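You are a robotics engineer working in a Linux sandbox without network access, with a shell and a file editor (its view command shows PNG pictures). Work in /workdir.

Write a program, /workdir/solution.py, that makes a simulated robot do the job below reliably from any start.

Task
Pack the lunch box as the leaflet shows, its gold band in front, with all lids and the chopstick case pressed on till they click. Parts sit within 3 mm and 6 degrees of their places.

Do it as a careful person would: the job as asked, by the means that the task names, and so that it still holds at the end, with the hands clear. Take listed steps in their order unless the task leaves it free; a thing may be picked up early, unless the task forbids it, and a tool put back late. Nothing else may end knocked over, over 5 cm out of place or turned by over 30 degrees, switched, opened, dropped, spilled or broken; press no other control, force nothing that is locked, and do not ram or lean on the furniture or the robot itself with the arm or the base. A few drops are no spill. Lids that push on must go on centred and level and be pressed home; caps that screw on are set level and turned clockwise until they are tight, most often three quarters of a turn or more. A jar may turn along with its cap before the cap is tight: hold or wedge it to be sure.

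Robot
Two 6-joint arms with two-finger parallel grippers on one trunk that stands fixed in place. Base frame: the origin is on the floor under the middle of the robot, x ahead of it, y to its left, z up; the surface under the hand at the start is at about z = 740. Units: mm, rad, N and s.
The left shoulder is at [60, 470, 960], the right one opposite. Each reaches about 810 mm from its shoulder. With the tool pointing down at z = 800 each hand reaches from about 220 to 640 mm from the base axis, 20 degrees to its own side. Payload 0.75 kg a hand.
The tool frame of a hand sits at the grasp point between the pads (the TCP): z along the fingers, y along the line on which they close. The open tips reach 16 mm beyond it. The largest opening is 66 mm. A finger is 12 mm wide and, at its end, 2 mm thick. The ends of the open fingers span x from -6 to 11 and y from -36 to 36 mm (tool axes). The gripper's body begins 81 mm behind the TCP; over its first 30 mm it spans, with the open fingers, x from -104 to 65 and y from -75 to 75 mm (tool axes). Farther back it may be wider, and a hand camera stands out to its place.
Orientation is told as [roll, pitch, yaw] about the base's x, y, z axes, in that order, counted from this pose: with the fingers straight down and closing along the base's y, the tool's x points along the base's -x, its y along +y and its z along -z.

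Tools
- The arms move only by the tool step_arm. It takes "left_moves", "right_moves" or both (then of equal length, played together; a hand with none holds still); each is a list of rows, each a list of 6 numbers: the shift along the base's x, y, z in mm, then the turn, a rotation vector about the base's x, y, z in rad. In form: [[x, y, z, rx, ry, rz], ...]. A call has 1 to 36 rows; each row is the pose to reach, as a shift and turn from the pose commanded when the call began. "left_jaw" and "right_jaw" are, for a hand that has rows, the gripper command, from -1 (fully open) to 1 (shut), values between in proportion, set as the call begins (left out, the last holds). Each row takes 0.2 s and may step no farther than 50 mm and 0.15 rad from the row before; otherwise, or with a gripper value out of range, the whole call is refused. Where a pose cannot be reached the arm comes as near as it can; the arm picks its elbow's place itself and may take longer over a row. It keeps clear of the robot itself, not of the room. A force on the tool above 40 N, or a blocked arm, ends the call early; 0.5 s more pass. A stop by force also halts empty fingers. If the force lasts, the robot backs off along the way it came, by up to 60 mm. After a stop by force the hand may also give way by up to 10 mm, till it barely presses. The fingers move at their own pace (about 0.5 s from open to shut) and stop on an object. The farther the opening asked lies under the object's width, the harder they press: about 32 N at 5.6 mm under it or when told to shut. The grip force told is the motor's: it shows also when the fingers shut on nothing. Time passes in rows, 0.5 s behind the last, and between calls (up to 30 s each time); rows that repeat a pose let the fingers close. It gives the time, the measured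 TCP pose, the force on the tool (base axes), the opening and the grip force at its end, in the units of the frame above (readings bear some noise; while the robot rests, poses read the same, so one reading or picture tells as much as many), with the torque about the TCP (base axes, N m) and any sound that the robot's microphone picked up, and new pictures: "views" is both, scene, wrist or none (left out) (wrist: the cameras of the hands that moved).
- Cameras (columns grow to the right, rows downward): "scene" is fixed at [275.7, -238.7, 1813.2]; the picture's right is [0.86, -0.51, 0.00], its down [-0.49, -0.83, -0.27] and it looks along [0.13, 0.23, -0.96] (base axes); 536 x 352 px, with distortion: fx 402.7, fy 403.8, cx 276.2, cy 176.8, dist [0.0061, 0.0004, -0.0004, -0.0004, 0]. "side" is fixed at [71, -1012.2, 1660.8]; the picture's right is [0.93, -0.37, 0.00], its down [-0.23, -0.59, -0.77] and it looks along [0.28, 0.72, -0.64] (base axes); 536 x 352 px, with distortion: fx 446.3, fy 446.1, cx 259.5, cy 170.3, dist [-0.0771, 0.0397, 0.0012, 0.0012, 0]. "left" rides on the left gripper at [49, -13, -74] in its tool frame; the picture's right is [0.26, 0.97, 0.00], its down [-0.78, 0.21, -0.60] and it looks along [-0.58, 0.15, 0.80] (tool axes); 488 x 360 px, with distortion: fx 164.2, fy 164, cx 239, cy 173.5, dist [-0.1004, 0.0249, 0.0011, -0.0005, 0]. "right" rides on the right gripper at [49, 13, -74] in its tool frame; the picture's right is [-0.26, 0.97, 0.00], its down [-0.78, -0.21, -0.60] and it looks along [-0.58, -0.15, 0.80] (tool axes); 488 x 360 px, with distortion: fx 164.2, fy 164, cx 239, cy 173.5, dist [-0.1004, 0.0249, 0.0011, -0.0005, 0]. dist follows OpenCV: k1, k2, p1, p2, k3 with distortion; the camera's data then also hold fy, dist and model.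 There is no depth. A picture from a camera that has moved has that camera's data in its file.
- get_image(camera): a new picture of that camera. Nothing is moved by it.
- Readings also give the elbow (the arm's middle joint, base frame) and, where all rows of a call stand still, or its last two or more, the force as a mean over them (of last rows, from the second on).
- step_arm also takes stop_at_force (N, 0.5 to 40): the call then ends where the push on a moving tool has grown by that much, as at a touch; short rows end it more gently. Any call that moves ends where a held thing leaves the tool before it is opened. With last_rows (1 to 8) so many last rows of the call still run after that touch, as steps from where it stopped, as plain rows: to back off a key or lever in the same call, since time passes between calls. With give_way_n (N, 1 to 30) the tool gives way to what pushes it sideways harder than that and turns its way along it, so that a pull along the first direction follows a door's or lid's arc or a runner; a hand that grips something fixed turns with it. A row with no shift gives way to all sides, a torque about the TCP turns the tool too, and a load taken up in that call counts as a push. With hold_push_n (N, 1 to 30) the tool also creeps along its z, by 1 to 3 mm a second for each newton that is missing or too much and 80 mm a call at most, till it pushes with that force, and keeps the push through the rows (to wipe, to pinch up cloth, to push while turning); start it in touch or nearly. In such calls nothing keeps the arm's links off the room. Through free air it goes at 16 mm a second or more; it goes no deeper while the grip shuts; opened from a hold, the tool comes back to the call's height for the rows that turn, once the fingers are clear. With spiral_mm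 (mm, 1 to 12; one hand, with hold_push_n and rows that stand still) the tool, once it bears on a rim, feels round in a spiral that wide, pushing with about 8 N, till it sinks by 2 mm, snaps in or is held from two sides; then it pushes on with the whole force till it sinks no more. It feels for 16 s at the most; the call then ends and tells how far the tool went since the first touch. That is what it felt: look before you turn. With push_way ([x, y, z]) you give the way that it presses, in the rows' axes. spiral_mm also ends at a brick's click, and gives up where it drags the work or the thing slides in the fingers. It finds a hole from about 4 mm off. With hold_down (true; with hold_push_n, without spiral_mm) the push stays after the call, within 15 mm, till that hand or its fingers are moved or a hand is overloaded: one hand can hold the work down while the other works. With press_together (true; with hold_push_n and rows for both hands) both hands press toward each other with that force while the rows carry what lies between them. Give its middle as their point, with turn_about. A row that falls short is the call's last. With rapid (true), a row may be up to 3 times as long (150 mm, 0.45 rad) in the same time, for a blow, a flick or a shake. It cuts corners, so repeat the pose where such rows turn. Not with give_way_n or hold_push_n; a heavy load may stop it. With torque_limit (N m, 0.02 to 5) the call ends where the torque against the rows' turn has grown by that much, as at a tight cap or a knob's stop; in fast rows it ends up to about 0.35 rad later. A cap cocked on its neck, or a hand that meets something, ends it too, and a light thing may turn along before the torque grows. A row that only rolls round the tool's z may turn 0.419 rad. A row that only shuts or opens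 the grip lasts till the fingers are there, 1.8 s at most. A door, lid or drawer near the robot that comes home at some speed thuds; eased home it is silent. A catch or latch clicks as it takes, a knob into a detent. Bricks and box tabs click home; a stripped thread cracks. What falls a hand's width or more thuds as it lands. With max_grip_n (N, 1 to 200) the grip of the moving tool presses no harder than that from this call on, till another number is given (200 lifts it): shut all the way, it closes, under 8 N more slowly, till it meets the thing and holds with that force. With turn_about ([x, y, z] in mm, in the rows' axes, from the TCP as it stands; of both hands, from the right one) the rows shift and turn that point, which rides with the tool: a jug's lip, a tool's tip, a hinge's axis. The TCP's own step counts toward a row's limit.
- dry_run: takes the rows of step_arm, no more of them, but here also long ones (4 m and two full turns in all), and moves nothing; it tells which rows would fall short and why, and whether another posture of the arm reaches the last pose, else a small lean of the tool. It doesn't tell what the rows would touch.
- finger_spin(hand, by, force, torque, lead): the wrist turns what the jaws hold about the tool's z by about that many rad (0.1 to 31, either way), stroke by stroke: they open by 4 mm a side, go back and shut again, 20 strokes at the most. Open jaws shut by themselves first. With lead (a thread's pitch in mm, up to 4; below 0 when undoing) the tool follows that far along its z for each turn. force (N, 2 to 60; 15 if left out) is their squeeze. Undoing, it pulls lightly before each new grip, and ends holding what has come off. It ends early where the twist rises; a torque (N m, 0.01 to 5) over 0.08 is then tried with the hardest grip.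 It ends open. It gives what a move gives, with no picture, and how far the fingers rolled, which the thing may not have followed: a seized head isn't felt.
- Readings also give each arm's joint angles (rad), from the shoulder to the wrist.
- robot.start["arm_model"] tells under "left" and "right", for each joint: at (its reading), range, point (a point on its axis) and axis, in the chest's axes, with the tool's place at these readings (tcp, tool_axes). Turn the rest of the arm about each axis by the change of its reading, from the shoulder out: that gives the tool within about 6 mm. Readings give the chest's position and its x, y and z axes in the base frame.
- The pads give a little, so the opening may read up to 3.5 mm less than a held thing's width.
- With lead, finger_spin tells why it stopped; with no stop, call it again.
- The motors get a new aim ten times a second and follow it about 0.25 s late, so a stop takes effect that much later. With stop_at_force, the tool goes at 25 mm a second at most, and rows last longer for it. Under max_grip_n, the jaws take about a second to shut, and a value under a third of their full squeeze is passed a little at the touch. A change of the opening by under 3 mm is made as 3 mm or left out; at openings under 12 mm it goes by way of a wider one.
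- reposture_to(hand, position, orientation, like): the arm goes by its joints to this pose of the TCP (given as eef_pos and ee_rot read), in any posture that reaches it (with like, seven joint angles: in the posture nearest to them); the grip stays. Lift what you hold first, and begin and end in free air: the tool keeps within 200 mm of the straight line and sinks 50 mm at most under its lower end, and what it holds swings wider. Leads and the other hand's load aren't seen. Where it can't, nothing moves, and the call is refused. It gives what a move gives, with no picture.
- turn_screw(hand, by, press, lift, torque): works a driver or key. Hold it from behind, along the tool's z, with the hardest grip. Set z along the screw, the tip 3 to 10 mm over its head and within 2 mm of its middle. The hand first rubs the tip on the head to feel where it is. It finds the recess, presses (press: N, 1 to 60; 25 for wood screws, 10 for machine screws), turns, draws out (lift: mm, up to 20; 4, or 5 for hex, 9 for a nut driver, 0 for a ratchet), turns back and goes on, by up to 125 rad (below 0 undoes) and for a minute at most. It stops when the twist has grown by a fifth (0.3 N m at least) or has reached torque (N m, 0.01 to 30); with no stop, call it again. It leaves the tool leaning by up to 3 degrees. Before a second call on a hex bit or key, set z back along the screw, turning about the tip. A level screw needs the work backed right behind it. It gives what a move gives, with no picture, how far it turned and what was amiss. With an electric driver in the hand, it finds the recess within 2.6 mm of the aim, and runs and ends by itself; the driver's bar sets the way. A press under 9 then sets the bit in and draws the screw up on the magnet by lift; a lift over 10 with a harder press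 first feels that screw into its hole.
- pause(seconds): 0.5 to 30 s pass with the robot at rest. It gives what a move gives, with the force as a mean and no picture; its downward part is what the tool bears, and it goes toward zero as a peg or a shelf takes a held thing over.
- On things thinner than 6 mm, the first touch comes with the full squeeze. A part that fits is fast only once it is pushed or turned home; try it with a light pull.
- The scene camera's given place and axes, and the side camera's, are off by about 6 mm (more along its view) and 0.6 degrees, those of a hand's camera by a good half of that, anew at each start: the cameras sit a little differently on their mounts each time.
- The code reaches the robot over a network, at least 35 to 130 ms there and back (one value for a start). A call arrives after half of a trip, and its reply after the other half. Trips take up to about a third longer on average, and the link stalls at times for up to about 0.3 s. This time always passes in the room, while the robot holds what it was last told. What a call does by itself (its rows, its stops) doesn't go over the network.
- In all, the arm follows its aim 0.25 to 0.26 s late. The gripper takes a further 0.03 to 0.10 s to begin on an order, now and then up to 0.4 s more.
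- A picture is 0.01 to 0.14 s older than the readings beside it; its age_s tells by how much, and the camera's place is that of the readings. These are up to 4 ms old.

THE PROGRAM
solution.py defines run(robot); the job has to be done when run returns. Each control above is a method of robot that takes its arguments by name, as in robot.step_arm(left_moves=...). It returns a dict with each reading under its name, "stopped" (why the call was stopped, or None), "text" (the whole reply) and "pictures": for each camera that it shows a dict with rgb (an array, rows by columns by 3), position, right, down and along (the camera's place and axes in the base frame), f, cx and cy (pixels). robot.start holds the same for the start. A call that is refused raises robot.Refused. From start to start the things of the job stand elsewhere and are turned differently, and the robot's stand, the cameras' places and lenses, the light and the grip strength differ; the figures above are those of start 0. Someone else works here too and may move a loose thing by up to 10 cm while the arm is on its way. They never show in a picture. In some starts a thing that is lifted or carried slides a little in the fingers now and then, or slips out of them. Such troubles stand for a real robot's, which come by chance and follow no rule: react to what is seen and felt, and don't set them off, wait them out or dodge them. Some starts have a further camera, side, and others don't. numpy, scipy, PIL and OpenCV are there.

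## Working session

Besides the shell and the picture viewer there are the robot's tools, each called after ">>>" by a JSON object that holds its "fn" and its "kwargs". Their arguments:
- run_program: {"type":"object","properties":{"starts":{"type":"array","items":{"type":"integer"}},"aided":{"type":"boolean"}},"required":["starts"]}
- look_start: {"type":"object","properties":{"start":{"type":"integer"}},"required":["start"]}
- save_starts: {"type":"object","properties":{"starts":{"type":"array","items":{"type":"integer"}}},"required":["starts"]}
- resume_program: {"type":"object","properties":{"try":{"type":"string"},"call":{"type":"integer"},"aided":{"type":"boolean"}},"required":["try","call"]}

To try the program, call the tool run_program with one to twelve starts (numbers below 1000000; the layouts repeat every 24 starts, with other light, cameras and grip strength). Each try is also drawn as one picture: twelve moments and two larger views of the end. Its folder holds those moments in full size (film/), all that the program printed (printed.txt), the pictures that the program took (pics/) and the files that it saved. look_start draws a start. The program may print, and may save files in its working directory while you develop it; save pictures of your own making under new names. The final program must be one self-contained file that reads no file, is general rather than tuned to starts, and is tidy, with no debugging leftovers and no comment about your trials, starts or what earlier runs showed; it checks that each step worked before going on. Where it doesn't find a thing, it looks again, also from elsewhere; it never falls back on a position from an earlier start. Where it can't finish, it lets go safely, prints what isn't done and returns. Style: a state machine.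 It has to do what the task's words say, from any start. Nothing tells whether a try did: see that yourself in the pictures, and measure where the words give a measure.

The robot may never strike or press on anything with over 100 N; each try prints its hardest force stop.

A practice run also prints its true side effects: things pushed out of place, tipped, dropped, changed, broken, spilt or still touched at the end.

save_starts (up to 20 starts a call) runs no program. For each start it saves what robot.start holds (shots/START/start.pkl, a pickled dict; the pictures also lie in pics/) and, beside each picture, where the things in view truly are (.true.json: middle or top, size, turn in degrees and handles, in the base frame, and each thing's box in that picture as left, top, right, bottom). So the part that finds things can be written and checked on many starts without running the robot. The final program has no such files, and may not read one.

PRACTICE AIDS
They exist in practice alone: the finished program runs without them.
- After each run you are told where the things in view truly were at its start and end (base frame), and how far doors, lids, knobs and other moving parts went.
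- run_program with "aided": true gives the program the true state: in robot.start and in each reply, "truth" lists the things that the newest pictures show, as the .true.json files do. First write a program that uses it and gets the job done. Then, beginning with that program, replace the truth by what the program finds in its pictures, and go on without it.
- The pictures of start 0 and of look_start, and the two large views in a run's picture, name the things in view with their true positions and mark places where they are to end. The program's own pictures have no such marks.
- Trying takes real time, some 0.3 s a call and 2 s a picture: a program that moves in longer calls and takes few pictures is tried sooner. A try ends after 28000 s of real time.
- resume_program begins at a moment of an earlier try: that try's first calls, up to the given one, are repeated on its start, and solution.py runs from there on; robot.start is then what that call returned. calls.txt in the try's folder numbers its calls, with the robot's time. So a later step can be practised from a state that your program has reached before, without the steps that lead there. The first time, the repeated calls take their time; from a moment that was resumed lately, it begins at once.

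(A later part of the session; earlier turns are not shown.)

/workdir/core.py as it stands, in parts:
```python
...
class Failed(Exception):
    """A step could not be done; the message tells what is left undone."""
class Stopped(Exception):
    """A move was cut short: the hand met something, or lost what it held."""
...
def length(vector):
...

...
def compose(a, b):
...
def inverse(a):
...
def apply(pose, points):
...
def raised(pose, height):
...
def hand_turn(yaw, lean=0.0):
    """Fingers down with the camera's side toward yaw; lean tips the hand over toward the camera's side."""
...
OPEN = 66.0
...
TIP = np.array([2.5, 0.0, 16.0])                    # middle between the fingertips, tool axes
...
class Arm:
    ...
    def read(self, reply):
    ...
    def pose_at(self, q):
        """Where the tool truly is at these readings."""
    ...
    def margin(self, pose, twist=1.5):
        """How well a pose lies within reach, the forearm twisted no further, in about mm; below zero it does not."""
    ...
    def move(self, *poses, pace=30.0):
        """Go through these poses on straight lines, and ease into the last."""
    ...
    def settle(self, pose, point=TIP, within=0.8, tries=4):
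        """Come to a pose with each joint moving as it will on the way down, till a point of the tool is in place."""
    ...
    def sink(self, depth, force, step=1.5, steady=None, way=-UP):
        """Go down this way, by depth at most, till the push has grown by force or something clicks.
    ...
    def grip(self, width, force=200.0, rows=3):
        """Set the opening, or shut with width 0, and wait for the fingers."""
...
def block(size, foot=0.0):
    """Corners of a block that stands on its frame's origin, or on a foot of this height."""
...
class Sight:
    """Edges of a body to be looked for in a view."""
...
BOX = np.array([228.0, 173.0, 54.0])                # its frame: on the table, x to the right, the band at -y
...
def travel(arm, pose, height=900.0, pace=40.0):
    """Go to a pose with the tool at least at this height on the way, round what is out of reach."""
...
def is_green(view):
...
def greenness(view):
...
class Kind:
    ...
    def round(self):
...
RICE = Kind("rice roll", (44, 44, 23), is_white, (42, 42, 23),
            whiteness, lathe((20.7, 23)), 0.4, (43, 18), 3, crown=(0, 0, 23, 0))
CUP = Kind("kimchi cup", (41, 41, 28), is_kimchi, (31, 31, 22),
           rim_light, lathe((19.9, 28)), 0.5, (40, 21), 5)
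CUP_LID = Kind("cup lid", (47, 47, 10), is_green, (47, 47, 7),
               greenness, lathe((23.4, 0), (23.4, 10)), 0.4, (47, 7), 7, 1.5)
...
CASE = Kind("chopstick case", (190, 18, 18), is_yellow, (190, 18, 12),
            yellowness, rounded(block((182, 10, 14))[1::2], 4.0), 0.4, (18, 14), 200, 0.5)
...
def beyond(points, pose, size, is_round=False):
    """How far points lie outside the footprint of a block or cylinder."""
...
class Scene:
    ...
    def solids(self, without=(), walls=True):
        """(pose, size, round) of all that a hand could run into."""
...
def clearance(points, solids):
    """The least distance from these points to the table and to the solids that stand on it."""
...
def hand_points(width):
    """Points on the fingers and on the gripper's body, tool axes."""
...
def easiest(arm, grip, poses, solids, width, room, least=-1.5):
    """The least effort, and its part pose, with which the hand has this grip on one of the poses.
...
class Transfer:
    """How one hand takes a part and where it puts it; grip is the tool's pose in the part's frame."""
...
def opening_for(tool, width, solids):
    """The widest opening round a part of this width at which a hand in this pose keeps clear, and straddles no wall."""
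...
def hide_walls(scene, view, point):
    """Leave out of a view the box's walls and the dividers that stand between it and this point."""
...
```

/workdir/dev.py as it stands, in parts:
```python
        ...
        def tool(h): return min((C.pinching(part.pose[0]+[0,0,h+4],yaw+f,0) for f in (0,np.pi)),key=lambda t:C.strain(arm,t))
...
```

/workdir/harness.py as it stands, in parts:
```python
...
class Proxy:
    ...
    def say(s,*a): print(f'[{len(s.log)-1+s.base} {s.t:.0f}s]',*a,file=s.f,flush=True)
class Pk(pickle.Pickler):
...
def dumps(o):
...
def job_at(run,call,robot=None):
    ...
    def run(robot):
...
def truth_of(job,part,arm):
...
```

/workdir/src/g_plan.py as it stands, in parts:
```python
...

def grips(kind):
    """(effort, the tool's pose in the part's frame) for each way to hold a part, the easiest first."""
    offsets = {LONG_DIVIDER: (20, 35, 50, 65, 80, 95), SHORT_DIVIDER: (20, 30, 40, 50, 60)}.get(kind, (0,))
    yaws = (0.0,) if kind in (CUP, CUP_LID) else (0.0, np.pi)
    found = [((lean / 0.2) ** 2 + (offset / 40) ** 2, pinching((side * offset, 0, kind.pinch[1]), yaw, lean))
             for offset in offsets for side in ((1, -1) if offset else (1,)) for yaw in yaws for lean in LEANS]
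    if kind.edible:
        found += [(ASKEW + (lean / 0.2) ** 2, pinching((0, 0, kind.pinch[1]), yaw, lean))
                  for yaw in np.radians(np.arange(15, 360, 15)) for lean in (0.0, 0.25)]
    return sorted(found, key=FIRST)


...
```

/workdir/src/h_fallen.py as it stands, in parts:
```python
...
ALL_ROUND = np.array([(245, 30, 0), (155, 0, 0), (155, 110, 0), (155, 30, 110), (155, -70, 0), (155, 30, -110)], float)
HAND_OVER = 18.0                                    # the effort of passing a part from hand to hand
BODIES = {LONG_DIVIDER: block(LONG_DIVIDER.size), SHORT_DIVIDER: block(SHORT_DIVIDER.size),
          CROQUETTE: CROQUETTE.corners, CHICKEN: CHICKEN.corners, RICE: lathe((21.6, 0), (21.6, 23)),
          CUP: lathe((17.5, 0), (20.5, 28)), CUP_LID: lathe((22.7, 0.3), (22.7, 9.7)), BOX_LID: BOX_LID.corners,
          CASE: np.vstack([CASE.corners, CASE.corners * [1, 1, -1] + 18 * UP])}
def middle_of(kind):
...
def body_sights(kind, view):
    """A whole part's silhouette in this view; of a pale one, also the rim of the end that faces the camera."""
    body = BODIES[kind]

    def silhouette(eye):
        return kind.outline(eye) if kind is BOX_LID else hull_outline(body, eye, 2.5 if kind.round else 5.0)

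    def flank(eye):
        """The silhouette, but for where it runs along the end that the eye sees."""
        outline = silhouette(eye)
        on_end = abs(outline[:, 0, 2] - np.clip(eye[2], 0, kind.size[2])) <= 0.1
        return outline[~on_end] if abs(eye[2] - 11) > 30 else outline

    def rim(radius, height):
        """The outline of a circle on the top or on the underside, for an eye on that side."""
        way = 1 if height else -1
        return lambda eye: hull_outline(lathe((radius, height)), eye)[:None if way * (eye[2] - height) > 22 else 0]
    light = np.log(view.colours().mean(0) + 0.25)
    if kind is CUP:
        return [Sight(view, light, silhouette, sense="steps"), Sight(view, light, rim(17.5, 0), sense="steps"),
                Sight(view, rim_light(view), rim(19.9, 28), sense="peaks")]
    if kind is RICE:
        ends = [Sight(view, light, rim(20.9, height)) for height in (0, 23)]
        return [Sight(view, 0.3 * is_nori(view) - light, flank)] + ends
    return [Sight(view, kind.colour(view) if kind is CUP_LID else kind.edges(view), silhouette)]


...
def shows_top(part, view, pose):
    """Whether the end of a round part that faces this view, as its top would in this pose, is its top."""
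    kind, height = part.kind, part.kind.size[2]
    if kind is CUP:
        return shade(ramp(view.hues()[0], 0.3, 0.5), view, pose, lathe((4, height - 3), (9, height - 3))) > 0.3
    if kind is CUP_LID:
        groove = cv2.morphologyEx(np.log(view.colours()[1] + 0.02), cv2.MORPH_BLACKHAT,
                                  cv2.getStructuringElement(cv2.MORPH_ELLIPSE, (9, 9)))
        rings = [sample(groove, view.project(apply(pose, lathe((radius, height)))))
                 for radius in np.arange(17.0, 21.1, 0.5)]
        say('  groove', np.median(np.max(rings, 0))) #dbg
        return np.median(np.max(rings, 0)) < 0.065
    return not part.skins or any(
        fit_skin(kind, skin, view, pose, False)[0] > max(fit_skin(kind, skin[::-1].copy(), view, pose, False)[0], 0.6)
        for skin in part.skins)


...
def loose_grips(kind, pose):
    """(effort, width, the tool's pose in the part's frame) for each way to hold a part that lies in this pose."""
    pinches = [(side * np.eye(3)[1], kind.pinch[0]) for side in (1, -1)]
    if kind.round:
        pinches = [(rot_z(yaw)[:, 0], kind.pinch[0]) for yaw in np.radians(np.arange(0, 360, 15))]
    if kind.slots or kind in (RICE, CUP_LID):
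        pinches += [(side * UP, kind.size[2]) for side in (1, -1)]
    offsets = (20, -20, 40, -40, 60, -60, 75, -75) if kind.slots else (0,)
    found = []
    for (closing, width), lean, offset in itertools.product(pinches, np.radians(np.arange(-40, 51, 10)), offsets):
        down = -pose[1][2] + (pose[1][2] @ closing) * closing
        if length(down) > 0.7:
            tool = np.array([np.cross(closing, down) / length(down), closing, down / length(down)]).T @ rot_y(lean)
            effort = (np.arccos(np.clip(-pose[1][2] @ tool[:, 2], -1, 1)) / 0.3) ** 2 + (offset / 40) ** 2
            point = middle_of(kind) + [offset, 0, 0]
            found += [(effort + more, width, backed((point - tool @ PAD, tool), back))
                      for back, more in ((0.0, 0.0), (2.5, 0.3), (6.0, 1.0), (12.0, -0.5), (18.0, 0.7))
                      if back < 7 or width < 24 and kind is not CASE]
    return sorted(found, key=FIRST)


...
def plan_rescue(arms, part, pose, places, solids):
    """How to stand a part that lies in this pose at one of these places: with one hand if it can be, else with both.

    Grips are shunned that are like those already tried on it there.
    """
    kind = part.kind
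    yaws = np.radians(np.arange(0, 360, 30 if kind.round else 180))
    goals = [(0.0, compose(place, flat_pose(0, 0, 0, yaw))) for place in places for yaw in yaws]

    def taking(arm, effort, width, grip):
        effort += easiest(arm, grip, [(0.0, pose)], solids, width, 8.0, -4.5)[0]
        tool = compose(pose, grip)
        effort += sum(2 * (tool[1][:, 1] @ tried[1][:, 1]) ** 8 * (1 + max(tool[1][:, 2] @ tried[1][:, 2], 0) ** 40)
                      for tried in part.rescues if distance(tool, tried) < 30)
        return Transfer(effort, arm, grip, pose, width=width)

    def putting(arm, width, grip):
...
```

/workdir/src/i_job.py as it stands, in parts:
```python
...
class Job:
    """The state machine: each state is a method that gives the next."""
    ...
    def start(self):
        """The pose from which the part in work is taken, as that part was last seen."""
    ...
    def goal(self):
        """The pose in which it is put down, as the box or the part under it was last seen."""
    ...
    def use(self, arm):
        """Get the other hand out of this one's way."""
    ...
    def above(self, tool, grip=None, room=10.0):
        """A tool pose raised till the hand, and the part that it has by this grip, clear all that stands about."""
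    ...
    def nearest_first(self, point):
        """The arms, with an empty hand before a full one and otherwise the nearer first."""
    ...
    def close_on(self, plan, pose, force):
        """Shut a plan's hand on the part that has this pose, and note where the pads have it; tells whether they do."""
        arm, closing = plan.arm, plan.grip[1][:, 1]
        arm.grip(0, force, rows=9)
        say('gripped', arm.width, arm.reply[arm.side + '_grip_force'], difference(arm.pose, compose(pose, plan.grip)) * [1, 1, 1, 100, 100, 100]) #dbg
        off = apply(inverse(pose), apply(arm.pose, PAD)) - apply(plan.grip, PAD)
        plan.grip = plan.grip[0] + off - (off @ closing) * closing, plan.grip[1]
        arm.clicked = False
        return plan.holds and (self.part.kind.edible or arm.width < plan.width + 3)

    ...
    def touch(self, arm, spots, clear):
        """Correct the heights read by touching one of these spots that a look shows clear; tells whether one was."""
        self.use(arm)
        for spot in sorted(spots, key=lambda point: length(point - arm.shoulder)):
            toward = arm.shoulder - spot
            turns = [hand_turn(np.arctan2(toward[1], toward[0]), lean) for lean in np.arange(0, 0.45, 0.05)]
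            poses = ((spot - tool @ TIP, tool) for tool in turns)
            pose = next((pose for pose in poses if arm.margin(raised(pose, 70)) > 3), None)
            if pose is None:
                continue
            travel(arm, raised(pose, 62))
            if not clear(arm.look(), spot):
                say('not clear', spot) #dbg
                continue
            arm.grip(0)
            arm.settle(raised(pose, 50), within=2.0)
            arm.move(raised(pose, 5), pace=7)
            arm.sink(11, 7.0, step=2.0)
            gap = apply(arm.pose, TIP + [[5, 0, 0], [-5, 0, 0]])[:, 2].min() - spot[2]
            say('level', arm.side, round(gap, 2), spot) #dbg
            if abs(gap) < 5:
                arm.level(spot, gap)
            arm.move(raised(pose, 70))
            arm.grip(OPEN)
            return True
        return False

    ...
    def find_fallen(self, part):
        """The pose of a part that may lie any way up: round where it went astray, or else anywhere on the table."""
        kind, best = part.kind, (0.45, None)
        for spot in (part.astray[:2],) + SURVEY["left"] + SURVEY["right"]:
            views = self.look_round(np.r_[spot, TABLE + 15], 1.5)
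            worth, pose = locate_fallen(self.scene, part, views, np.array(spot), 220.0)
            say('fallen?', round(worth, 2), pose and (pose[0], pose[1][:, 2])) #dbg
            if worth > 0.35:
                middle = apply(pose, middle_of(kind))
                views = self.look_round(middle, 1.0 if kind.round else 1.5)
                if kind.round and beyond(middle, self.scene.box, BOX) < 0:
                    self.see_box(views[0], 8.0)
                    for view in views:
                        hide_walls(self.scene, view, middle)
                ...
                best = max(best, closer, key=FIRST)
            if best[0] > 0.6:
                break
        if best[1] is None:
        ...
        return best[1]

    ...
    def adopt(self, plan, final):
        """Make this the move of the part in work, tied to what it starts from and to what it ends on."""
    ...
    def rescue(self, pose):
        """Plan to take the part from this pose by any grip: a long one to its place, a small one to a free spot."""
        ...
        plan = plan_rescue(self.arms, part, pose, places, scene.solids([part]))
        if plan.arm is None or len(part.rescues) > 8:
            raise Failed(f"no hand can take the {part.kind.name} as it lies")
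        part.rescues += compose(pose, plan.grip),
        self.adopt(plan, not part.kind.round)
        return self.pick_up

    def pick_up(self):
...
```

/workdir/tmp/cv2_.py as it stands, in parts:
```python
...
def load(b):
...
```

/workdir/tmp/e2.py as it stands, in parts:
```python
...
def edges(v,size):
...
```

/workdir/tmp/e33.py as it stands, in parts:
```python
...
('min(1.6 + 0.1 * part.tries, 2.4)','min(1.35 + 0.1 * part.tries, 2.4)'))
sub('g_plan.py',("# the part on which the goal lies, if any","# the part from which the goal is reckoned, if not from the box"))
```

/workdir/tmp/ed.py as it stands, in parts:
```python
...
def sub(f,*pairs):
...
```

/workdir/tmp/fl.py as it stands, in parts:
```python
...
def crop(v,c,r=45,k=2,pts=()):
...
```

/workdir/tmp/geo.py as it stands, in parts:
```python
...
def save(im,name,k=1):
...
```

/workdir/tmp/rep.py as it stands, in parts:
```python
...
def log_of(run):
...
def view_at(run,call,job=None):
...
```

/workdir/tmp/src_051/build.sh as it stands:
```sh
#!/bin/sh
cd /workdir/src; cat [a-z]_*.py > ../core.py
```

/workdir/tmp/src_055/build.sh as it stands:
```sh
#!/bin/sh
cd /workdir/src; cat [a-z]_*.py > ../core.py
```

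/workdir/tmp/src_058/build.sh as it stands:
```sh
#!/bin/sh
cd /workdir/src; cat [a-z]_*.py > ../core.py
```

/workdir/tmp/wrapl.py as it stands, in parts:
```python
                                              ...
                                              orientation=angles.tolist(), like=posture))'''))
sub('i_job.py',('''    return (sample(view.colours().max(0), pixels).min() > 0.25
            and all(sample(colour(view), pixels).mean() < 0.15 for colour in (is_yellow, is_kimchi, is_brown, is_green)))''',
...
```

```bash
cd /workdir; cat > tmp/e1.py <<'EOF'
from ed import *
sub('h_fallen.py',
('''of a pale one, also the rim of the end that faces the camera."""''','''where a flank may not stand out, also the rim of the end in view."""'''),
('''    return [Sight(view, kind.colour(view) if kind is CUP_LID else kind.edges(view), silhouette)]
''','''    if kind is CUP_LID:
        ends = [Sight(view, greenness(view), rim(23.2, height)) for height in (0, 10)]
        return [Sight(view, is_green(view), silhouette)] + ends
    return [Sight(view, kind.edges(view), silhouette)]
'''),
('''if back < 7 or width < 24 and kind is not CASE]''','''if back < min(7, 0.4 * kind.size[2]) or width < 24 and kind is not CASE]'''),
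('''        effort += easiest(arm, grip, [(0.0, pose)], solids, width, 8.0, -4.5)[0]
''','''        effort += 2.5 * easiest(arm, grip, [(0.0, pose)], solids, width, 8.0, -4.5)[0]
'''),
('''sum(2 * (tool''','''sum(4 * (tool'''))
sub('i_job.py',
('''(self.part.kind.edible or arm.width < plan.width + 3)''','''(self.part.kind.edible or -3.5 < arm.width - plan.width < 3)'''),
('''            if best[0] > 0.6:
''','''            if best[0] > (0.6 if kind in (CUP, RICE) else 0.5):
'''))
EOF
cd tmp; python e1.py; cd ..; sh src/build.sh; cat > tmp/t6.py <<'EOF'
from rep import *
import time
def show(run,call,n=4):
    job=harness.job_at(run,call); pose=job.plan.start; part=job.part; part.rescues=(); print(run,call)
    for i in range(n):
        t=time.time()
        try: job.rescue(pose)
        except C.Failed as e: print(e); break
        p=job.plan; tool=C.compose(pose,p.grip); S=job.scene.solids([part])
        print(p.arm.side,round(p.effort,1),p.width,C.apply(p.grip,C.PAD),'closing',tool[1][:,1],'z',tool[1][:,2],'gap',round(C.clearance(C.apply(tool,C.hand_points(p.width)),S),1),'open',C.opening_for(C.raised(tool,6),p.width,S),p.onward is not None,round(time.time()-t,1))
show('060_start313',1102); show('063_start316',2410); show('063_start316',1485,2); show('063_start316',875,1)
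EOF
cd tmp; python t6.py
```

```text
060_start313 1102
right 18.7 47 [-0.6  0.1  7.4] closing [-0.6  0.8  0.2] z [-0.3  0.1 -1. ] gap -1.8 open 51 False 3.9
right 20.3 47 [-0.3  0.6  7.4] closing [ 0.   1.  -0.1] z [-0.2 -0.1 -1. ] gap -2.0 open 51 False 5.8
right 20.8 47 [-0.3 -0.2  7.5] closing [-0.9  0.1  0.4] z [-0.4  0.  -0.9] gap -2.0 open 51 False 2.1
left 23.5 47 [0.3 1.  7.3] closing [ 0.7  0.7 -0.4] z [-0.1 -0.4 -0.9] gap -2.0 open 51 False 6.0
063_start316 2410
right 25.9 47 [-1.2  0.   7.2] closing [-0.7 -0.7  0.3] z [-0.5  0.  -0.9] gap -2.0 open 51 False 3.1
right 32.6 47 [-0.4 -0.2  7.4] closing [0.4 0.9 0.1] z [-0.5  0.3 -0.8] gap -4.2 open 51 False 3.9
right 33.8 47 [-0.1 -0.4  7.5] closing [-0.1  0.8  0.6] z [-0.6  0.5 -0.7] gap -4.5 open 51 False 3.7
right 35.3 47 [-1.2  0.   7.2] closing [-0.7 -0.7  0.3] z [-0.5  0.  -0.9] gap -2.0 open 51 False 3.8
063_start316 1485
right 5.9 47 [-0.6  0.2  7.4] closing [-0.9  0.4  0.3] z [-0.1  0.4 -0.9] gap 7.1 open 66.0 False 3.4
right 8.6 47 [-0.   0.   7.5] closing [0.  0.8 0.6] z [ 0.   0.6 -0.8] gap 4.1 open 66.0 False 3.4
063_start316 875
right 4.4 47 [ 0.2 -0.1  7.5] closing [-0.5  0.9 -0.1] z [ 0.1 -0.1 -1. ] gap 4.3 open 66.0 False 0.6
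```

```bash
cd /workdir; cat > tmp/e1.py <<'EOF'
from ed import *
sub('h_fallen.py',
('''    kind = part.kind
    yaws =''','''    kind, walls = part.kind, [solid for solid in solids if min(solid[1][:2]) < 5]
    yaws ='''),
('''        effort += 2.5 * easiest(arm, grip, [(0.0, pose)], solids, width, 8.0, -4.5)[0]
        tool = compose(pose, grip)
''','''        tool = compose(pose, grip)
        if clearance(apply(tool, hand_points(width)), walls) < -1.5:
            return Transfer()
        effort += 2.5 * easiest(arm, grip, [(0.0, pose)], solids, width, 8.0, -4.5)[0]
'''),
('''    Grips are shunned that are like those already tried on it there.
''','''    The fingers may push other parts a little aside, but no wall.  Grips like those already tried there are shunned.
'''))
EOF
cd tmp; python e1.py; cd ..; sh src/build.sh; cd tmp; sed -i "s/; show('063_start316',1485,2); show('063_start316',875,1)/; show('061_start313',1165,2)/" t6.py; python t6.py
```

```text
060_start313 1102
right 25.0 47 [0. 0. 5.] closing [-0.9  0.1  0.4] z [-0.4 -0.1 -0.9] gap -1.5 open 51 False 0.5
right 33.0 47 [0. 0. 5.] closing [-0.9  0.1  0.4] z [-0.4 -0.1 -0.9] gap -1.5 open 51 False 0.5
right 41.0 47 [0. 0. 5.] closing [-0.9  0.1  0.4] z [-0.4 -0.1 -0.9] gap -1.5 open 51 False 0.5
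right 49.0 47 [0. 0. 5.] closing [-0.9  0.1  0.4] z [-0.4 -0.1 -0.9] gap -1.5 open 51 False 0.5
063_start316 2410
no hand can take the cup lid as it lies
061_start313 1165
right 7.4 10 [-14.8 -10.2   5. ] closing [-0.9 -0.   0.4] z [-0.4 -0.  -0.9] gap 3.8 open 30 True 11.2
right 14.9 10 [-12.8 -12.7   5. ] closing [-0.9 -0.   0.4] z [-0.4  0.2 -0.9] gap 2.7 open 30 True 11.1
```

```bash
cd /workdir; cat > tmp/e1.py <<'EOF'
from ed import *
sub('h_fallen.py',
('''hand_points(width)), walls) < -1.5:''','''hand_points(width)), walls) < -1.0:'''),
('''HAND_OVER = 18.0                                    # the effort of passing a part from hand to hand
''','''HAND_OVER = 18.0                                    # the effort of passing a part from hand to hand
LODGED = 22.0                                       # the effort from which a part is first drawn out of its corner
'''))
sub('g_plan.py',
('''def grips(kind):''','''def pointing(arm, spot):
    """The most upright pose within reach that has the fingertips at this spot, if there is any."""
    toward = arm.shoulder - spot
    turns = [hand_turn(np.arctan2(toward[1], toward[0]), lean) for lean in np.arange(0, 0.45, 0.05)]
    poses = ((spot - tool @ TIP, tool) for tool in turns)
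    return next((pose for pose in poses if arm.margin(raised(pose, 70)) > 3), None)


def grips(kind):'''))
sub('i_job.py',
('''            toward = arm.shoulder - spot
            turns = [hand_turn(np.arctan2(toward[1], toward[0]), lean) for lean in np.arange(0, 0.45, 0.05)]
            poses = ((spot - tool @ TIP, tool) for tool in turns)
            pose = next((pose for pose in poses if arm.margin(raised(pose, 70)) > 3), None)
''','''            pose = pointing(arm, spot)
'''),
('''        if plan.arm is None or len(part.rescues) > 8:
            raise Failed(f"no hand can take the {part.kind.name} as it lies")
        part.rescues += compose(pose, plan.grip),
        self.adopt(plan, not part.kind.round)
        return self.pick_up
''','''        lodged = plan.effort > LODGED and part.kind.round and beyond(pose[0], scene.box, BOX) < 0
        if lodged:
            plan = plan_dislodge(scene, self.nearest_first(pose[0]), part.kind, pose)
        if plan.arm is None or len(part.rescues) > 8:
            raise Failed(f"no hand can take the {part.kind.name} as it lies")
        part.rescues += compose(pose, plan.grip),
        self.adopt(plan, not part.kind.round)
        return self.dislodge if lodged else self.pick_up

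    def dislodge(self):
        """Lay the shut fingertips on a part that is lodged in the box, and draw it toward where there is room."""
        plan, arm = self.plan, self.plan.arm
        tool = compose(plan.start, plan.grip)
        self.use(arm)
        travel(arm, self.above(tool, room=25.0))
        arm.grip(0)
        arm.settle(raised(tool, 25), within=1.2)
        arm.move(raised(tool, 4), pace=7)
        arm.sink(22, 3.5)
        pressing = arm.pose_at(arm.aim)
        arm.move((pressing[0] + plan.goal[0] - plan.start[0], pressing[1]), pace=4)
        say('dislodged', arm.pose[0] - tool[0], arm.push) #dbg
        arm.move(self.above(arm.pose, room=25.0), pace=8)
        arm.grip(OPEN)
        return self.search_fallen
'''))
s=open('h_fallen.py').read()
s=s.rstrip('\n')+'''


def plan_dislodge(scene, arms, kind, pose):
    """How the shut fingertips can draw a part that lies in this pose toward the middle of its compartment."""
    middle, top = apply(pose, middle_of(kind)), apply(pose, BODIES[kind])[:, 2].max()
    quarter = np.sign(apply(inverse(scene.box), middle)) * BOX / 4
    way = (apply(scene.box, quarter) - middle) * [1, 1, 0]
    spot = np.r_[middle[:2], top] + 10 * way / length(way)
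    for arm in arms:
        tool = pointing(arm, spot)
        if tool is not None:
            return Transfer(LODGED, arm, compose(inverse(pose), tool), pose, (pose[0] + way, pose[1]))
    return Transfer()


'''
open('h_fallen.py','w').write(s)
EOF
cd tmp; tail -c 60 ../src/h_fallen.py | od -c | tail -3; python e1.py; cd ..; cat src/build.sh src/final.sh; sh src/build.sh; grep -n "^BOX\|^WALL" src/*.py
cat >> harness.py <<'EOF'

def lodge(spots):
    "practice only: let go of the cup lid low over these spots of the box, to try the recovery there"
    def f(job):
        import core as C
        old=C.Job.carry; left=list(spots)
        def carry(self):
            part,plan,arm=self.part,self.plan,self.plan.arm
            if part.kind is not C.CUP_LID or plan.base is part or not plan.final or part.clicked: return old(self)
            if not left: say('DRILL OVER'); return None
            x,y=left.pop(0)
            g=self.above(C.compose((C.apply(self.scene.box,np.array([x,y,0.])),self.goal[1]),plan.grip),plan.grip,7.)
            C.travel(arm,g); arm.grip(C.OPEN); self.robot.pause(seconds=2)
            t=truth_of(self,part,arm)
            say('DROP',part.kind.name,t and (C.apply(C.inverse(self.scene.box),np.array(t['centre'])),t['tilt']))
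            self.stops=0; part.tries=0; part.rescues=(); part.overlooked=0
            raise C.Stopped('dropped')
        C.Job.carry=carry; C.Job.run(job)
    return f
EOF
sh tmp/rs.sh 059_start316 772 "harness.lodge([(27,-25),(40,-22),(85,-60),(55,-62)])"
```

```text
0000040   =   p   u   t   )  \n                   r   e   t   u   r   n
0000060       T   r   a   n   s   f   e   r   (   )  \n
0000074
#!/bin/sh
cd /workdir/src; cat [a-z]_*.py > ../core.py
#!/bin/sh
cd /workdir/src; python - <<'P'
import glob,re
parts=[''.join(l for l in open(f) if not l.rstrip().endswith('#dbg')).strip('\n') for f in sorted(glob.glob('[a-z]_*.py'))]
open('/workdir/final.py','w').write('\n\n\n'.join(parts)+'\n')
P
python -c "import sys; sys.path.insert(0,'/workdir'); import final"; grep -n "say(\|extra\[\|remember" /workdir/final.py; wc /workdir/final.py
src/d_box.py:3:BOX = np.array([228.0, 173.0, 54.0])                # its frame: on the table, x to the right, the band at -y
src/d_box.py:6:WALL = 4.0                                          # thickness of its walls and floor
src/e_parts.py:128:BOX_LID = Kind("box lid", (236, 181, 35), is_black, (70, 28, 24),
```

>>> {"fn": "resume_program", "kwargs": {"try": "059_start316", "call": 772, "aided": true}}

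```text
start 316: the program ran to its end; ended at 2157 s after 528 calls; force stops 0; side effects: none; picture: runs/064_start316/film.png
truly, at the start (base frame, mm): lunch box middle [497.0, -27.0, 767.0], turned -84.0 degrees; long divider middle [623.0, 255.0, 767.0], turned -94.0 degrees; short divider middle [575.0, 258.0, 767.0], turned -94.0 degrees; small croquette middle [346.0, 319.0, 757.0], turned -87.0 degrees; small croquette middle [426.0, 323.0, 757.0], turned -87.0 degrees; chicken bite middle [350.0, 250.0, 760.0], turned -87.0 degrees; chicken bite middle [430.0, 254.0, 760.0], turned -87.0 degrees; rice roll slice middle [354.0, 183.0, 755.0], turned -87.0 degrees; rice roll slice middle [434.0, 187.0, 755.0], turned -87.0 degrees; kimchi cup middle [320.0, 85.0, 754.0], turned -48.0 degrees; kimchi cup middle [298.0, -277.0, 754.0], turned 59.0 degrees; cup lid middle [317.0, -51.0, 745.0], turned 74.0 degrees; cup lid middle [315.0, -195.0, 745.0], turned -100.0 degrees; lunch box lid middle [514.0, -308.0, 757.0], turned -97.0 degrees; chopstick case middle [370.0, -336.0, 749.0], turned -86.0 degrees; steel food tray middle [390.0, 253.0, 745.0], turned -87.0 degrees
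truly, at the end (base frame, mm): lunch box middle [331.0, 9.0, 767.0], turned -91.0 degrees; long divider middle [331.0, 9.0, 767.0], turned -91.0 degrees; short divider middle [330.0, 9.0, 767.0], turned -1.0 degrees; small croquette middle [373.0, 39.0, 757.0], turned -91.0 degrees; small croquette middle [374.0, 89.0, 757.0], turned -91.0 degrees; chicken bite middle [374.0, -72.0, 760.0], turned -90.0 degrees; chicken bite middle [373.0, -23.0, 760.0], turned -91.0 degrees; rice roll slice middle [289.0, 92.0, 755.0], turned -91.0 degrees; rice roll slice middle [289.0, 40.0, 755.0], turned -91.0 degrees; kimchi cup middle [288.0, -20.0, 758.0], turned -18.0 degrees; kimchi cup middle [287.0, -71.0, 758.0], turned 149.0 degrees; cup lid middle [322.0, -25.0, 767.0], turned 89.0 degrees; cup lid middle [315.0, -195.0, 745.0], turned -100.0 degrees; lunch box lid middle [514.0, -308.0, 757.0], turned -97.0 degrees; chopstick case middle [370.0, -336.0, 749.0], turned -86.0 degrees; steel food tray middle [390.0, 253.0, 745.0], turned -87.0 degrees
truly, parts that move: pizza box lid flap turns from 90 (shut) to 0 (open) degrees: 0 at the start, 0 to 0 on the way, 0 at the end; pizza box left lid wing turns from 90 (shut) to 0 (open) degrees: 0 at the start, 0 to 0 on the way, 0 at the end
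Giving up: no hand can take the cup lid as it lies.
Not done: the cup lid is not packed.
Not done: the cup lid is not packed.
Not done: the box lid is not packed.
Not done: the chopstick case is not packed.
```

```bash
cd /workdir; grep "DROP\|FALLEN\|plan \|gripped\|FAILED\|DRILL\|STOPPED\|Error\|dislodged" runs/064_start316/dbg.txt | cut -c1-130 | head -70
```

```text
[772 0s] plan right 2.4 [0. 0. 7.] 0.0 True
[789 1315s] gripped 46.8 7.2 [ 0.3  0.1 -0.7 -0.2 -0.6  0.1]
[796 1326s] DROP cup lid (array([28.4, -9.1, 28. ]), 90)
[840 1398s] FALLEN cup lid 0.65 (array([324.8, -19.5, 768.1]), 87)
[840 1398s] plan right 22.0 [-26.4   7.5  13.6] 87.0 False
[857 1428s] dislodged [-33.7 -28.4 -11.4] -3.8
[895 1482s] FALLEN cup lid 0.65 (array([326.5, -15.8, 767.4]), 87)
[895 1482s] plan right 22.0 [-26.5   6.9  13.8] 87.0 False
[909 1508s] dislodged [-34.9 -32.6  -9.1] -3.1
[947 1563s] FALLEN cup lid 0.66 (array([326.7, -16. , 767.6]), 87)
[947 1563s] plan right 22.0 [-26.6   6.4  13.7] 87.0 False
[961 1589s] dislodged [-35.8 -32.3  -9.3] -5.3
[999 1643s] FALLEN cup lid 0.63 (array([325.8, -15.8, 767.8]), 88)
[999 1643s] plan right 22.0 [-26.7   6.3  13.4] 88.0 False
[1013 1669s] dislodged [-34.3 -32.2  -9.5] -4.2
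[1051 1723s] FALLEN cup lid 0.62 (array([326.6, -15.8, 767.8]), 88)
[1051 1723s] plan right 22.0 [-24.6  12.   13.3] 88.0 False
[1060 1744s] dislodged [-34.1 -31.9  -1.8] -4.2
[1098 1797s] FALLEN cup lid 0.57 (array([325.8, -15.9, 768.2]), 88)
[1098 1797s] plan right 22.0 [-26.4   7.1  13.4] 88.0 False
[1107 1818s] dislodged [-33.9 -31.4  -1.3] -3.7
[1145 1872s] FALLEN cup lid 0.58 (array([325.5, -16.2, 768.2]), 88)
[1145 1872s] plan right 22.0 [-26.6   6.4  13.4] 88.0 False
[1159 1898s] dislodged [-33.3 -31.7 -10.2] -5.6
[1197 1952s] FALLEN cup lid 0.61 (array([326. , -16. , 767.8]), 88)
[1197 1952s] plan right 22.0 [-26.6   6.3  13.4] 88.0 False
[1206 1973s] dislodged [-33.6 -31.4  -2.1] -4.0
[1244 2027s] FALLEN cup lid 0.66 (array([326.1, -20.1, 768.1]), 88)
[1244 2027s] plan right 22.0 [-26.6   5.9  13.8] 88.0 False
[1260 2072s] dislodged [-35.4 -28.  -12.6] -4.4
[1298 2127s] FALLEN cup lid 0.69 (array([326.1, -23.8, 768.1]), 88)
[1298 2127s] FAILED no hand can take the cup lid as it lies
```

```bash
cd /workdir; cat > tmp/e1.py <<'EOF'
from ed import *
sub('h_fallen.py',
('''    middle, top = apply(pose, middle_of(kind)), apply(pose, BODIES[kind])[:, 2].max()
''','''    middle, body = apply(pose, middle_of(kind)), apply(pose, BODIES[kind])
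    top = body[:, 2].max()
    spot = np.r_[body[body[:, 2] > top - 8, :2].mean(0), top]
'''),
('''    spot = np.r_[middle[:2], top] + 10 * way / length(way)
''',''))
sub('i_job.py',('arm.sink(22, 3.5)','arm.sink(16, 3.5)'))
EOF
cd tmp; python e1.py; cd ..; sh src/build.sh; tail -16 src/h_fallen.py; sh tmp/rs.sh 059_start316 772 "harness.lodge([(27,-25),(40,-27),(85,-58),(55,-60)])"
```

```text
def plan_dislodge(scene, arms, kind, pose):
    """How the shut fingertips can draw a part that lies in this pose toward the middle of its compartment."""
    middle, body = apply(pose, middle_of(kind)), apply(pose, BODIES[kind])
    top = body[:, 2].max()
    spot = np.r_[body[body[:, 2] > top - 8, :2].mean(0), top]
    quarter = np.sign(apply(inverse(scene.box), middle)) * BOX / 4
    way = (apply(scene.box, quarter) - middle) * [1, 1, 0]
    for arm in arms:
        tool = pointing(arm, spot)
        if tool is not None:
            return Transfer(LODGED, arm, compose(inverse(pose), tool), pose, (pose[0] + way, pose[1]))
    return Transfer()
```

>>> {"fn": "resume_program", "kwargs": {"try": "059_start316", "call": 772, "aided": true}}

```text
start 316: the program ran to its end; ended at 2589 s after 753 calls; force stops 0; side effects: none; picture: runs/065_start316/film.png
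truly, at the start (base frame, mm): lunch box middle [497.0, -27.0, 767.0], turned -84.0 degrees; long divider middle [623.0, 255.0, 767.0], turned -94.0 degrees; short divider middle [575.0, 258.0, 767.0], turned -94.0 degrees; small croquette middle [346.0, 319.0, 757.0], turned -87.0 degrees; small croquette middle [426.0, 323.0, 757.0], turned -87.0 degrees; chicken bite middle [350.0, 250.0, 760.0], turned -87.0 degrees; chicken bite middle [430.0, 254.0, 760.0], turned -87.0 degrees; rice roll slice middle [354.0, 183.0, 755.0], turned -87.0 degrees; rice roll slice middle [434.0, 187.0, 755.0], turned -87.0 degrees; kimchi cup middle [320.0, 85.0, 754.0], turned -48.0 degrees; kimchi cup middle [298.0, -277.0, 754.0], turned 59.0 degrees; cup lid middle [317.0, -51.0, 745.0], turned 74.0 degrees; cup lid middle [315.0, -195.0, 745.0], turned -100.0 degrees; lunch box lid middle [514.0, -308.0, 757.0], turned -97.0 degrees; chopstick case middle [370.0, -336.0, 749.0], turned -86.0 degrees; steel food tray middle [390.0, 253.0, 745.0], turned -87.0 degrees
truly, at the end (base frame, mm): lunch box middle [331.0, 9.0, 767.0], turned -91.0 degrees; long divider middle [331.0, 9.0, 767.0], turned -91.0 degrees; short divider middle [330.0, 8.0, 767.0], turned -1.0 degrees; small croquette middle [373.0, 39.0, 757.0], turned -91.0 degrees; small croquette middle [373.0, 89.0, 757.0], turned -91.0 degrees; chicken bite middle [374.0, -72.0, 760.0], turned -90.0 degrees; chicken bite middle [373.0, -23.0, 760.0], turned -91.0 degrees; rice roll slice middle [289.0, 91.0, 755.0], turned -91.0 degrees; rice roll slice middle [289.0, 40.0, 755.0], turned -91.0 degrees; kimchi cup middle [288.0, -20.0, 758.0], turned -18.0 degrees; kimchi cup middle [286.0, -71.0, 758.0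], turned 148.0 degrees; cup lid middle [257.0, -73.0, 767.0], turned -80.0 degrees; cup lid middle [315.0, -195.0, 745.0], turned -100.0 degrees; lunch box lid middle [514.0, -308.0, 757.0], turned -97.0 degrees; chopstick case middle [370.0, -336.0, 749.0], turned -86.0 degrees; steel food tray middle [390.0, 253.0, 745.0], turned -87.0 degrees
truly, parts that move: pizza box lid flap turns from 90 (shut) to 0 (open) degrees: 0 at the start, 0 to 0 on the way, 0 at the end; pizza box left lid wing turns from 90 (shut) to 0 (open) degrees: 0 at the start, 0 to 0 on the way, 0 at the end; pizza box right lid wing turns from 90 (shut) to 0 (open) degrees: 0 at the start, 0 to 0 on the way, 0 at the end
Giving up: the cup lid is not found again.
Not done: the cup lid is not packed.
Not done: the cup lid is not packed.
Not done: the box lid is not packed.
Not done: the chopstick case is not packed.
```

```bash
cd /workdir; grep "DROP\|FALLEN\|plan \|gripped\|FAILED\|DRILL\|STOPPED\|Error\|dislodged" runs/065_start316/dbg.txt | cut -c1-130 | head -70
```

```text
[772 0s] plan right 2.4 [0. 0. 7.] 0.0 True
[785 1308s] gripped 46.8 8.3 [-0.3 -0.8  0.9  0.   0.1  0.1]
[792 1320s] DROP cup lid (array([ 28.4, -10.1,  28. ]), 90)
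[836 1392s] FALLEN cup lid 0.58 (array([324.3, -19.2, 768.1]), 87)
[836 1392s] plan right 22.0 [-26.9  -0.6   5.5] 87.0 False
[847 1430s] dislodged [-33.2 -29.3  -4. ] -4.9
[885 1483s] FALLEN cup lid 0.49 (array([299.5, -23.2, 765.4]), 79)
[977 1622s] FALLEN cup lid 0.48 (array([298.5, -22.9, 765. ]), 82)
[1013 1676s] plan right 6.2 [-18.    1.3   5. ] 90.0 False
[1029 1718s] gripped 10.5 5.9 [ 3.2 -2.1 -0.   0.2 -0.6  0.1]
[1062 1787s] gripped 46.8 5.9 [ 2.3  0.9 -0.7 -0.7  0.  -0.3]
[1062 1787s] plan left 0.2 [ 1.1 -0.6  5.7] 0.0 False
[1124 1903s] FALLEN cup lid 0.9 (array([427. , 320.1, 743.9]), 0)
[1127 1913s] plan left 2.5 [0. 0. 7.] 0.0 True
[1127 1913s] plan left 2.5 [0. 0. 7.] 0.0 True
[1140 1932s] gripped 46.5 8.3 [-1.5  0.8  0.5  0.   0.6 -0. ]
[1147 1943s] DROP cup lid (array([ 55.8, -11.5,  27. ]), 90)
[1190 2009s] FALLEN cup lid 0.51 (array([312. , -46.2, 769.6]), 90)
[1190 2009s] plan left 8.7 [-16.9   6.2   5. ] 90.0 False
[1211 2062s] gripped 9.9 14.5 [ 1.3  1.1 -1.5 -0.1  1.  -0.2]
[1245 2128s] gripped 46.8 4.5 [ 0.2  0.5 -0.4  0.5 -0.6  0.5]
[1245 2128s] plan right 0.2 [-0.2  0.2  7.1] 0.0 False
[1307 2243s] FALLEN cup lid 0.94 (array([ 448.6, -388.4,  749.5]), 0)
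[1310 2252s] plan right 2.4 [0. 0. 7.] 0.0 True
[1310 2252s] plan right 2.4 [0. 0. 7.] 0.0 True
[1324 2272s] gripped 46.2 8.0 [-0.2 -0.   0.3  0.   0.2 -0. ]
[1331 2283s] DROP cup lid (array([ 82.9, -72.4,  27. ]), 90)
[1375 2352s] FALLEN cup lid 0.35 (array([261.9, -72.9, 773.5]), 89)
[1413 2416s] FALLEN cup lid 0.35 (array([261.8, -72.4, 772.9]), 89)
[1487 2528s] FALLEN cup lid 0.34 (array([261.8, -72.7, 773.4]), 90)
[1523 2582s] FAILED the cup lid is not found again
```

```bash
cd /workdir/tmp; cat > t8.py <<'EOF'
from rep import *
import fl
out=pickle.load(open('lidcases2.pkl','rb'))[:18]; rows=[]
for run,spans in (('065_start316',((820,836),(869,885),(1174,1190),(1359,1375))),):
    L,X=log_of(run); b=X['base']
    for first,last in spans:
        job=harness.job_at(run,first); calls=[c for c in range(first,last+1) if L[c-b][0]=='get_image' and L[c-b][1]['camera']!='scene'][-6:]
        V=[view_at(run,c,job) for c in calls]
        T=[t for c in calls for t in L[c-b][2]['truth'] if t['name']=='cup lid' and C.beyond(np.array(t['centre']),job.scene.box,C.BOX)<0]
        out.append((harness.dumps((job,V)),T[0])); print(T[0])
        c=np.array(T[0]['centre']); row=[]
        for v in V:
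            C.hide_walls(job.scene,v,c); row.append(fl.crop(v,c,60,2,[(C.apply(job.scene.box,C.block(C.BOX)),(255,255,0))]))
        rows.append(np.hstack(row))
save(np.vstack(rows),'a')
pickle.dump(out,open('lidcases2.pkl','wb')); print(len(out))
EOF
python t8.py
```

```text
{'name': 'cup lid', 'centre': [320.0, -19.0, 768.0], 'size': [47.0, 47.0, 10.0], 'yaw': 89.0, 'tilt': 90, 'foot_top_z': [738.0, 797.0]}
{'name': 'cup lid', 'centre': [309.0, -26.0, 767.0], 'size': [47.0, 47.0, 10.0], 'yaw': 81.0, 'tilt': 64, 'foot_top_z': [743.0, 791.0]}
{'name': 'cup lid', 'centre': [318.0, -46.0, 767.0], 'size': [47.0, 47.0, 10.0], 'yaw': 98.0, 'tilt': 90, 'foot_top_z': [736.0, 799.0]}
{'name': 'cup lid', 'centre': [257.0, -73.0, 767.0], 'size': [47.0, 47.0, 10.0], 'yaw': -80.0, 'tilt': 90, 'foot_top_z': [740.0, 794.0]}
22
```

View /workdir/tmp/a.png

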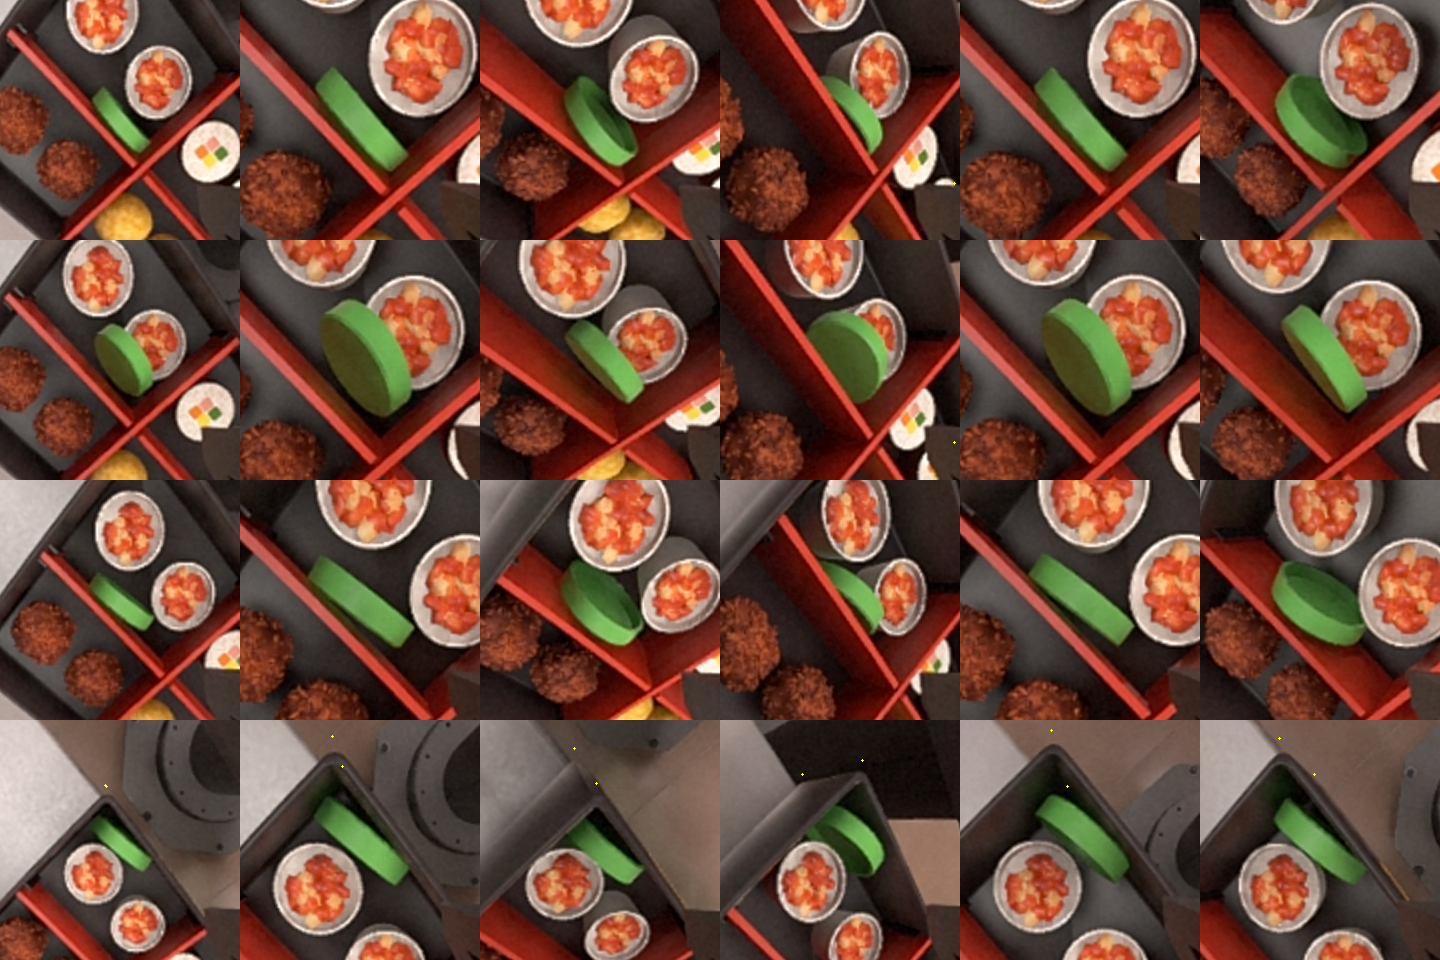

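```bash
cd /workdir; ls; wc -l src/*.py; cp -r src tmp/src_065; cat src/build.sh src/final.sh
```

```text
__pycache__
core.py
dev.py
final.py
harness.py
kin.py
pics
runs
shots
solution.py
src
start0
tmp
   115 src/a_base.py
   259 src/b_arm.py
   290 src/c_view.py
   192 src/d_box.py
   244 src/e_parts.py
   198 src/f_scene.py
   246 src/g_plan.py
   288 src/h_fallen.py
   950 src/i_job.py
  2782 total
#!/bin/sh
cd /workdir/src; cat [a-z]_*.py > ../core.py
#!/bin/sh
cd /workdir/src; python - <<'P'
import glob,re
parts=[''.join(l for l in open(f) if not l.rstrip().endswith('#dbg')).strip('\n') for f in sorted(glob.glob('[a-z]_*.py'))]
open('/workdir/final.py','w').write('\n\n\n'.join(parts)+'\n')
P
python -c "import sys; sys.path.insert(0,'/workdir'); import final"; grep -n "say(\|extra\[\|remember" /workdir/final.py; wc /workdir/final.py
```

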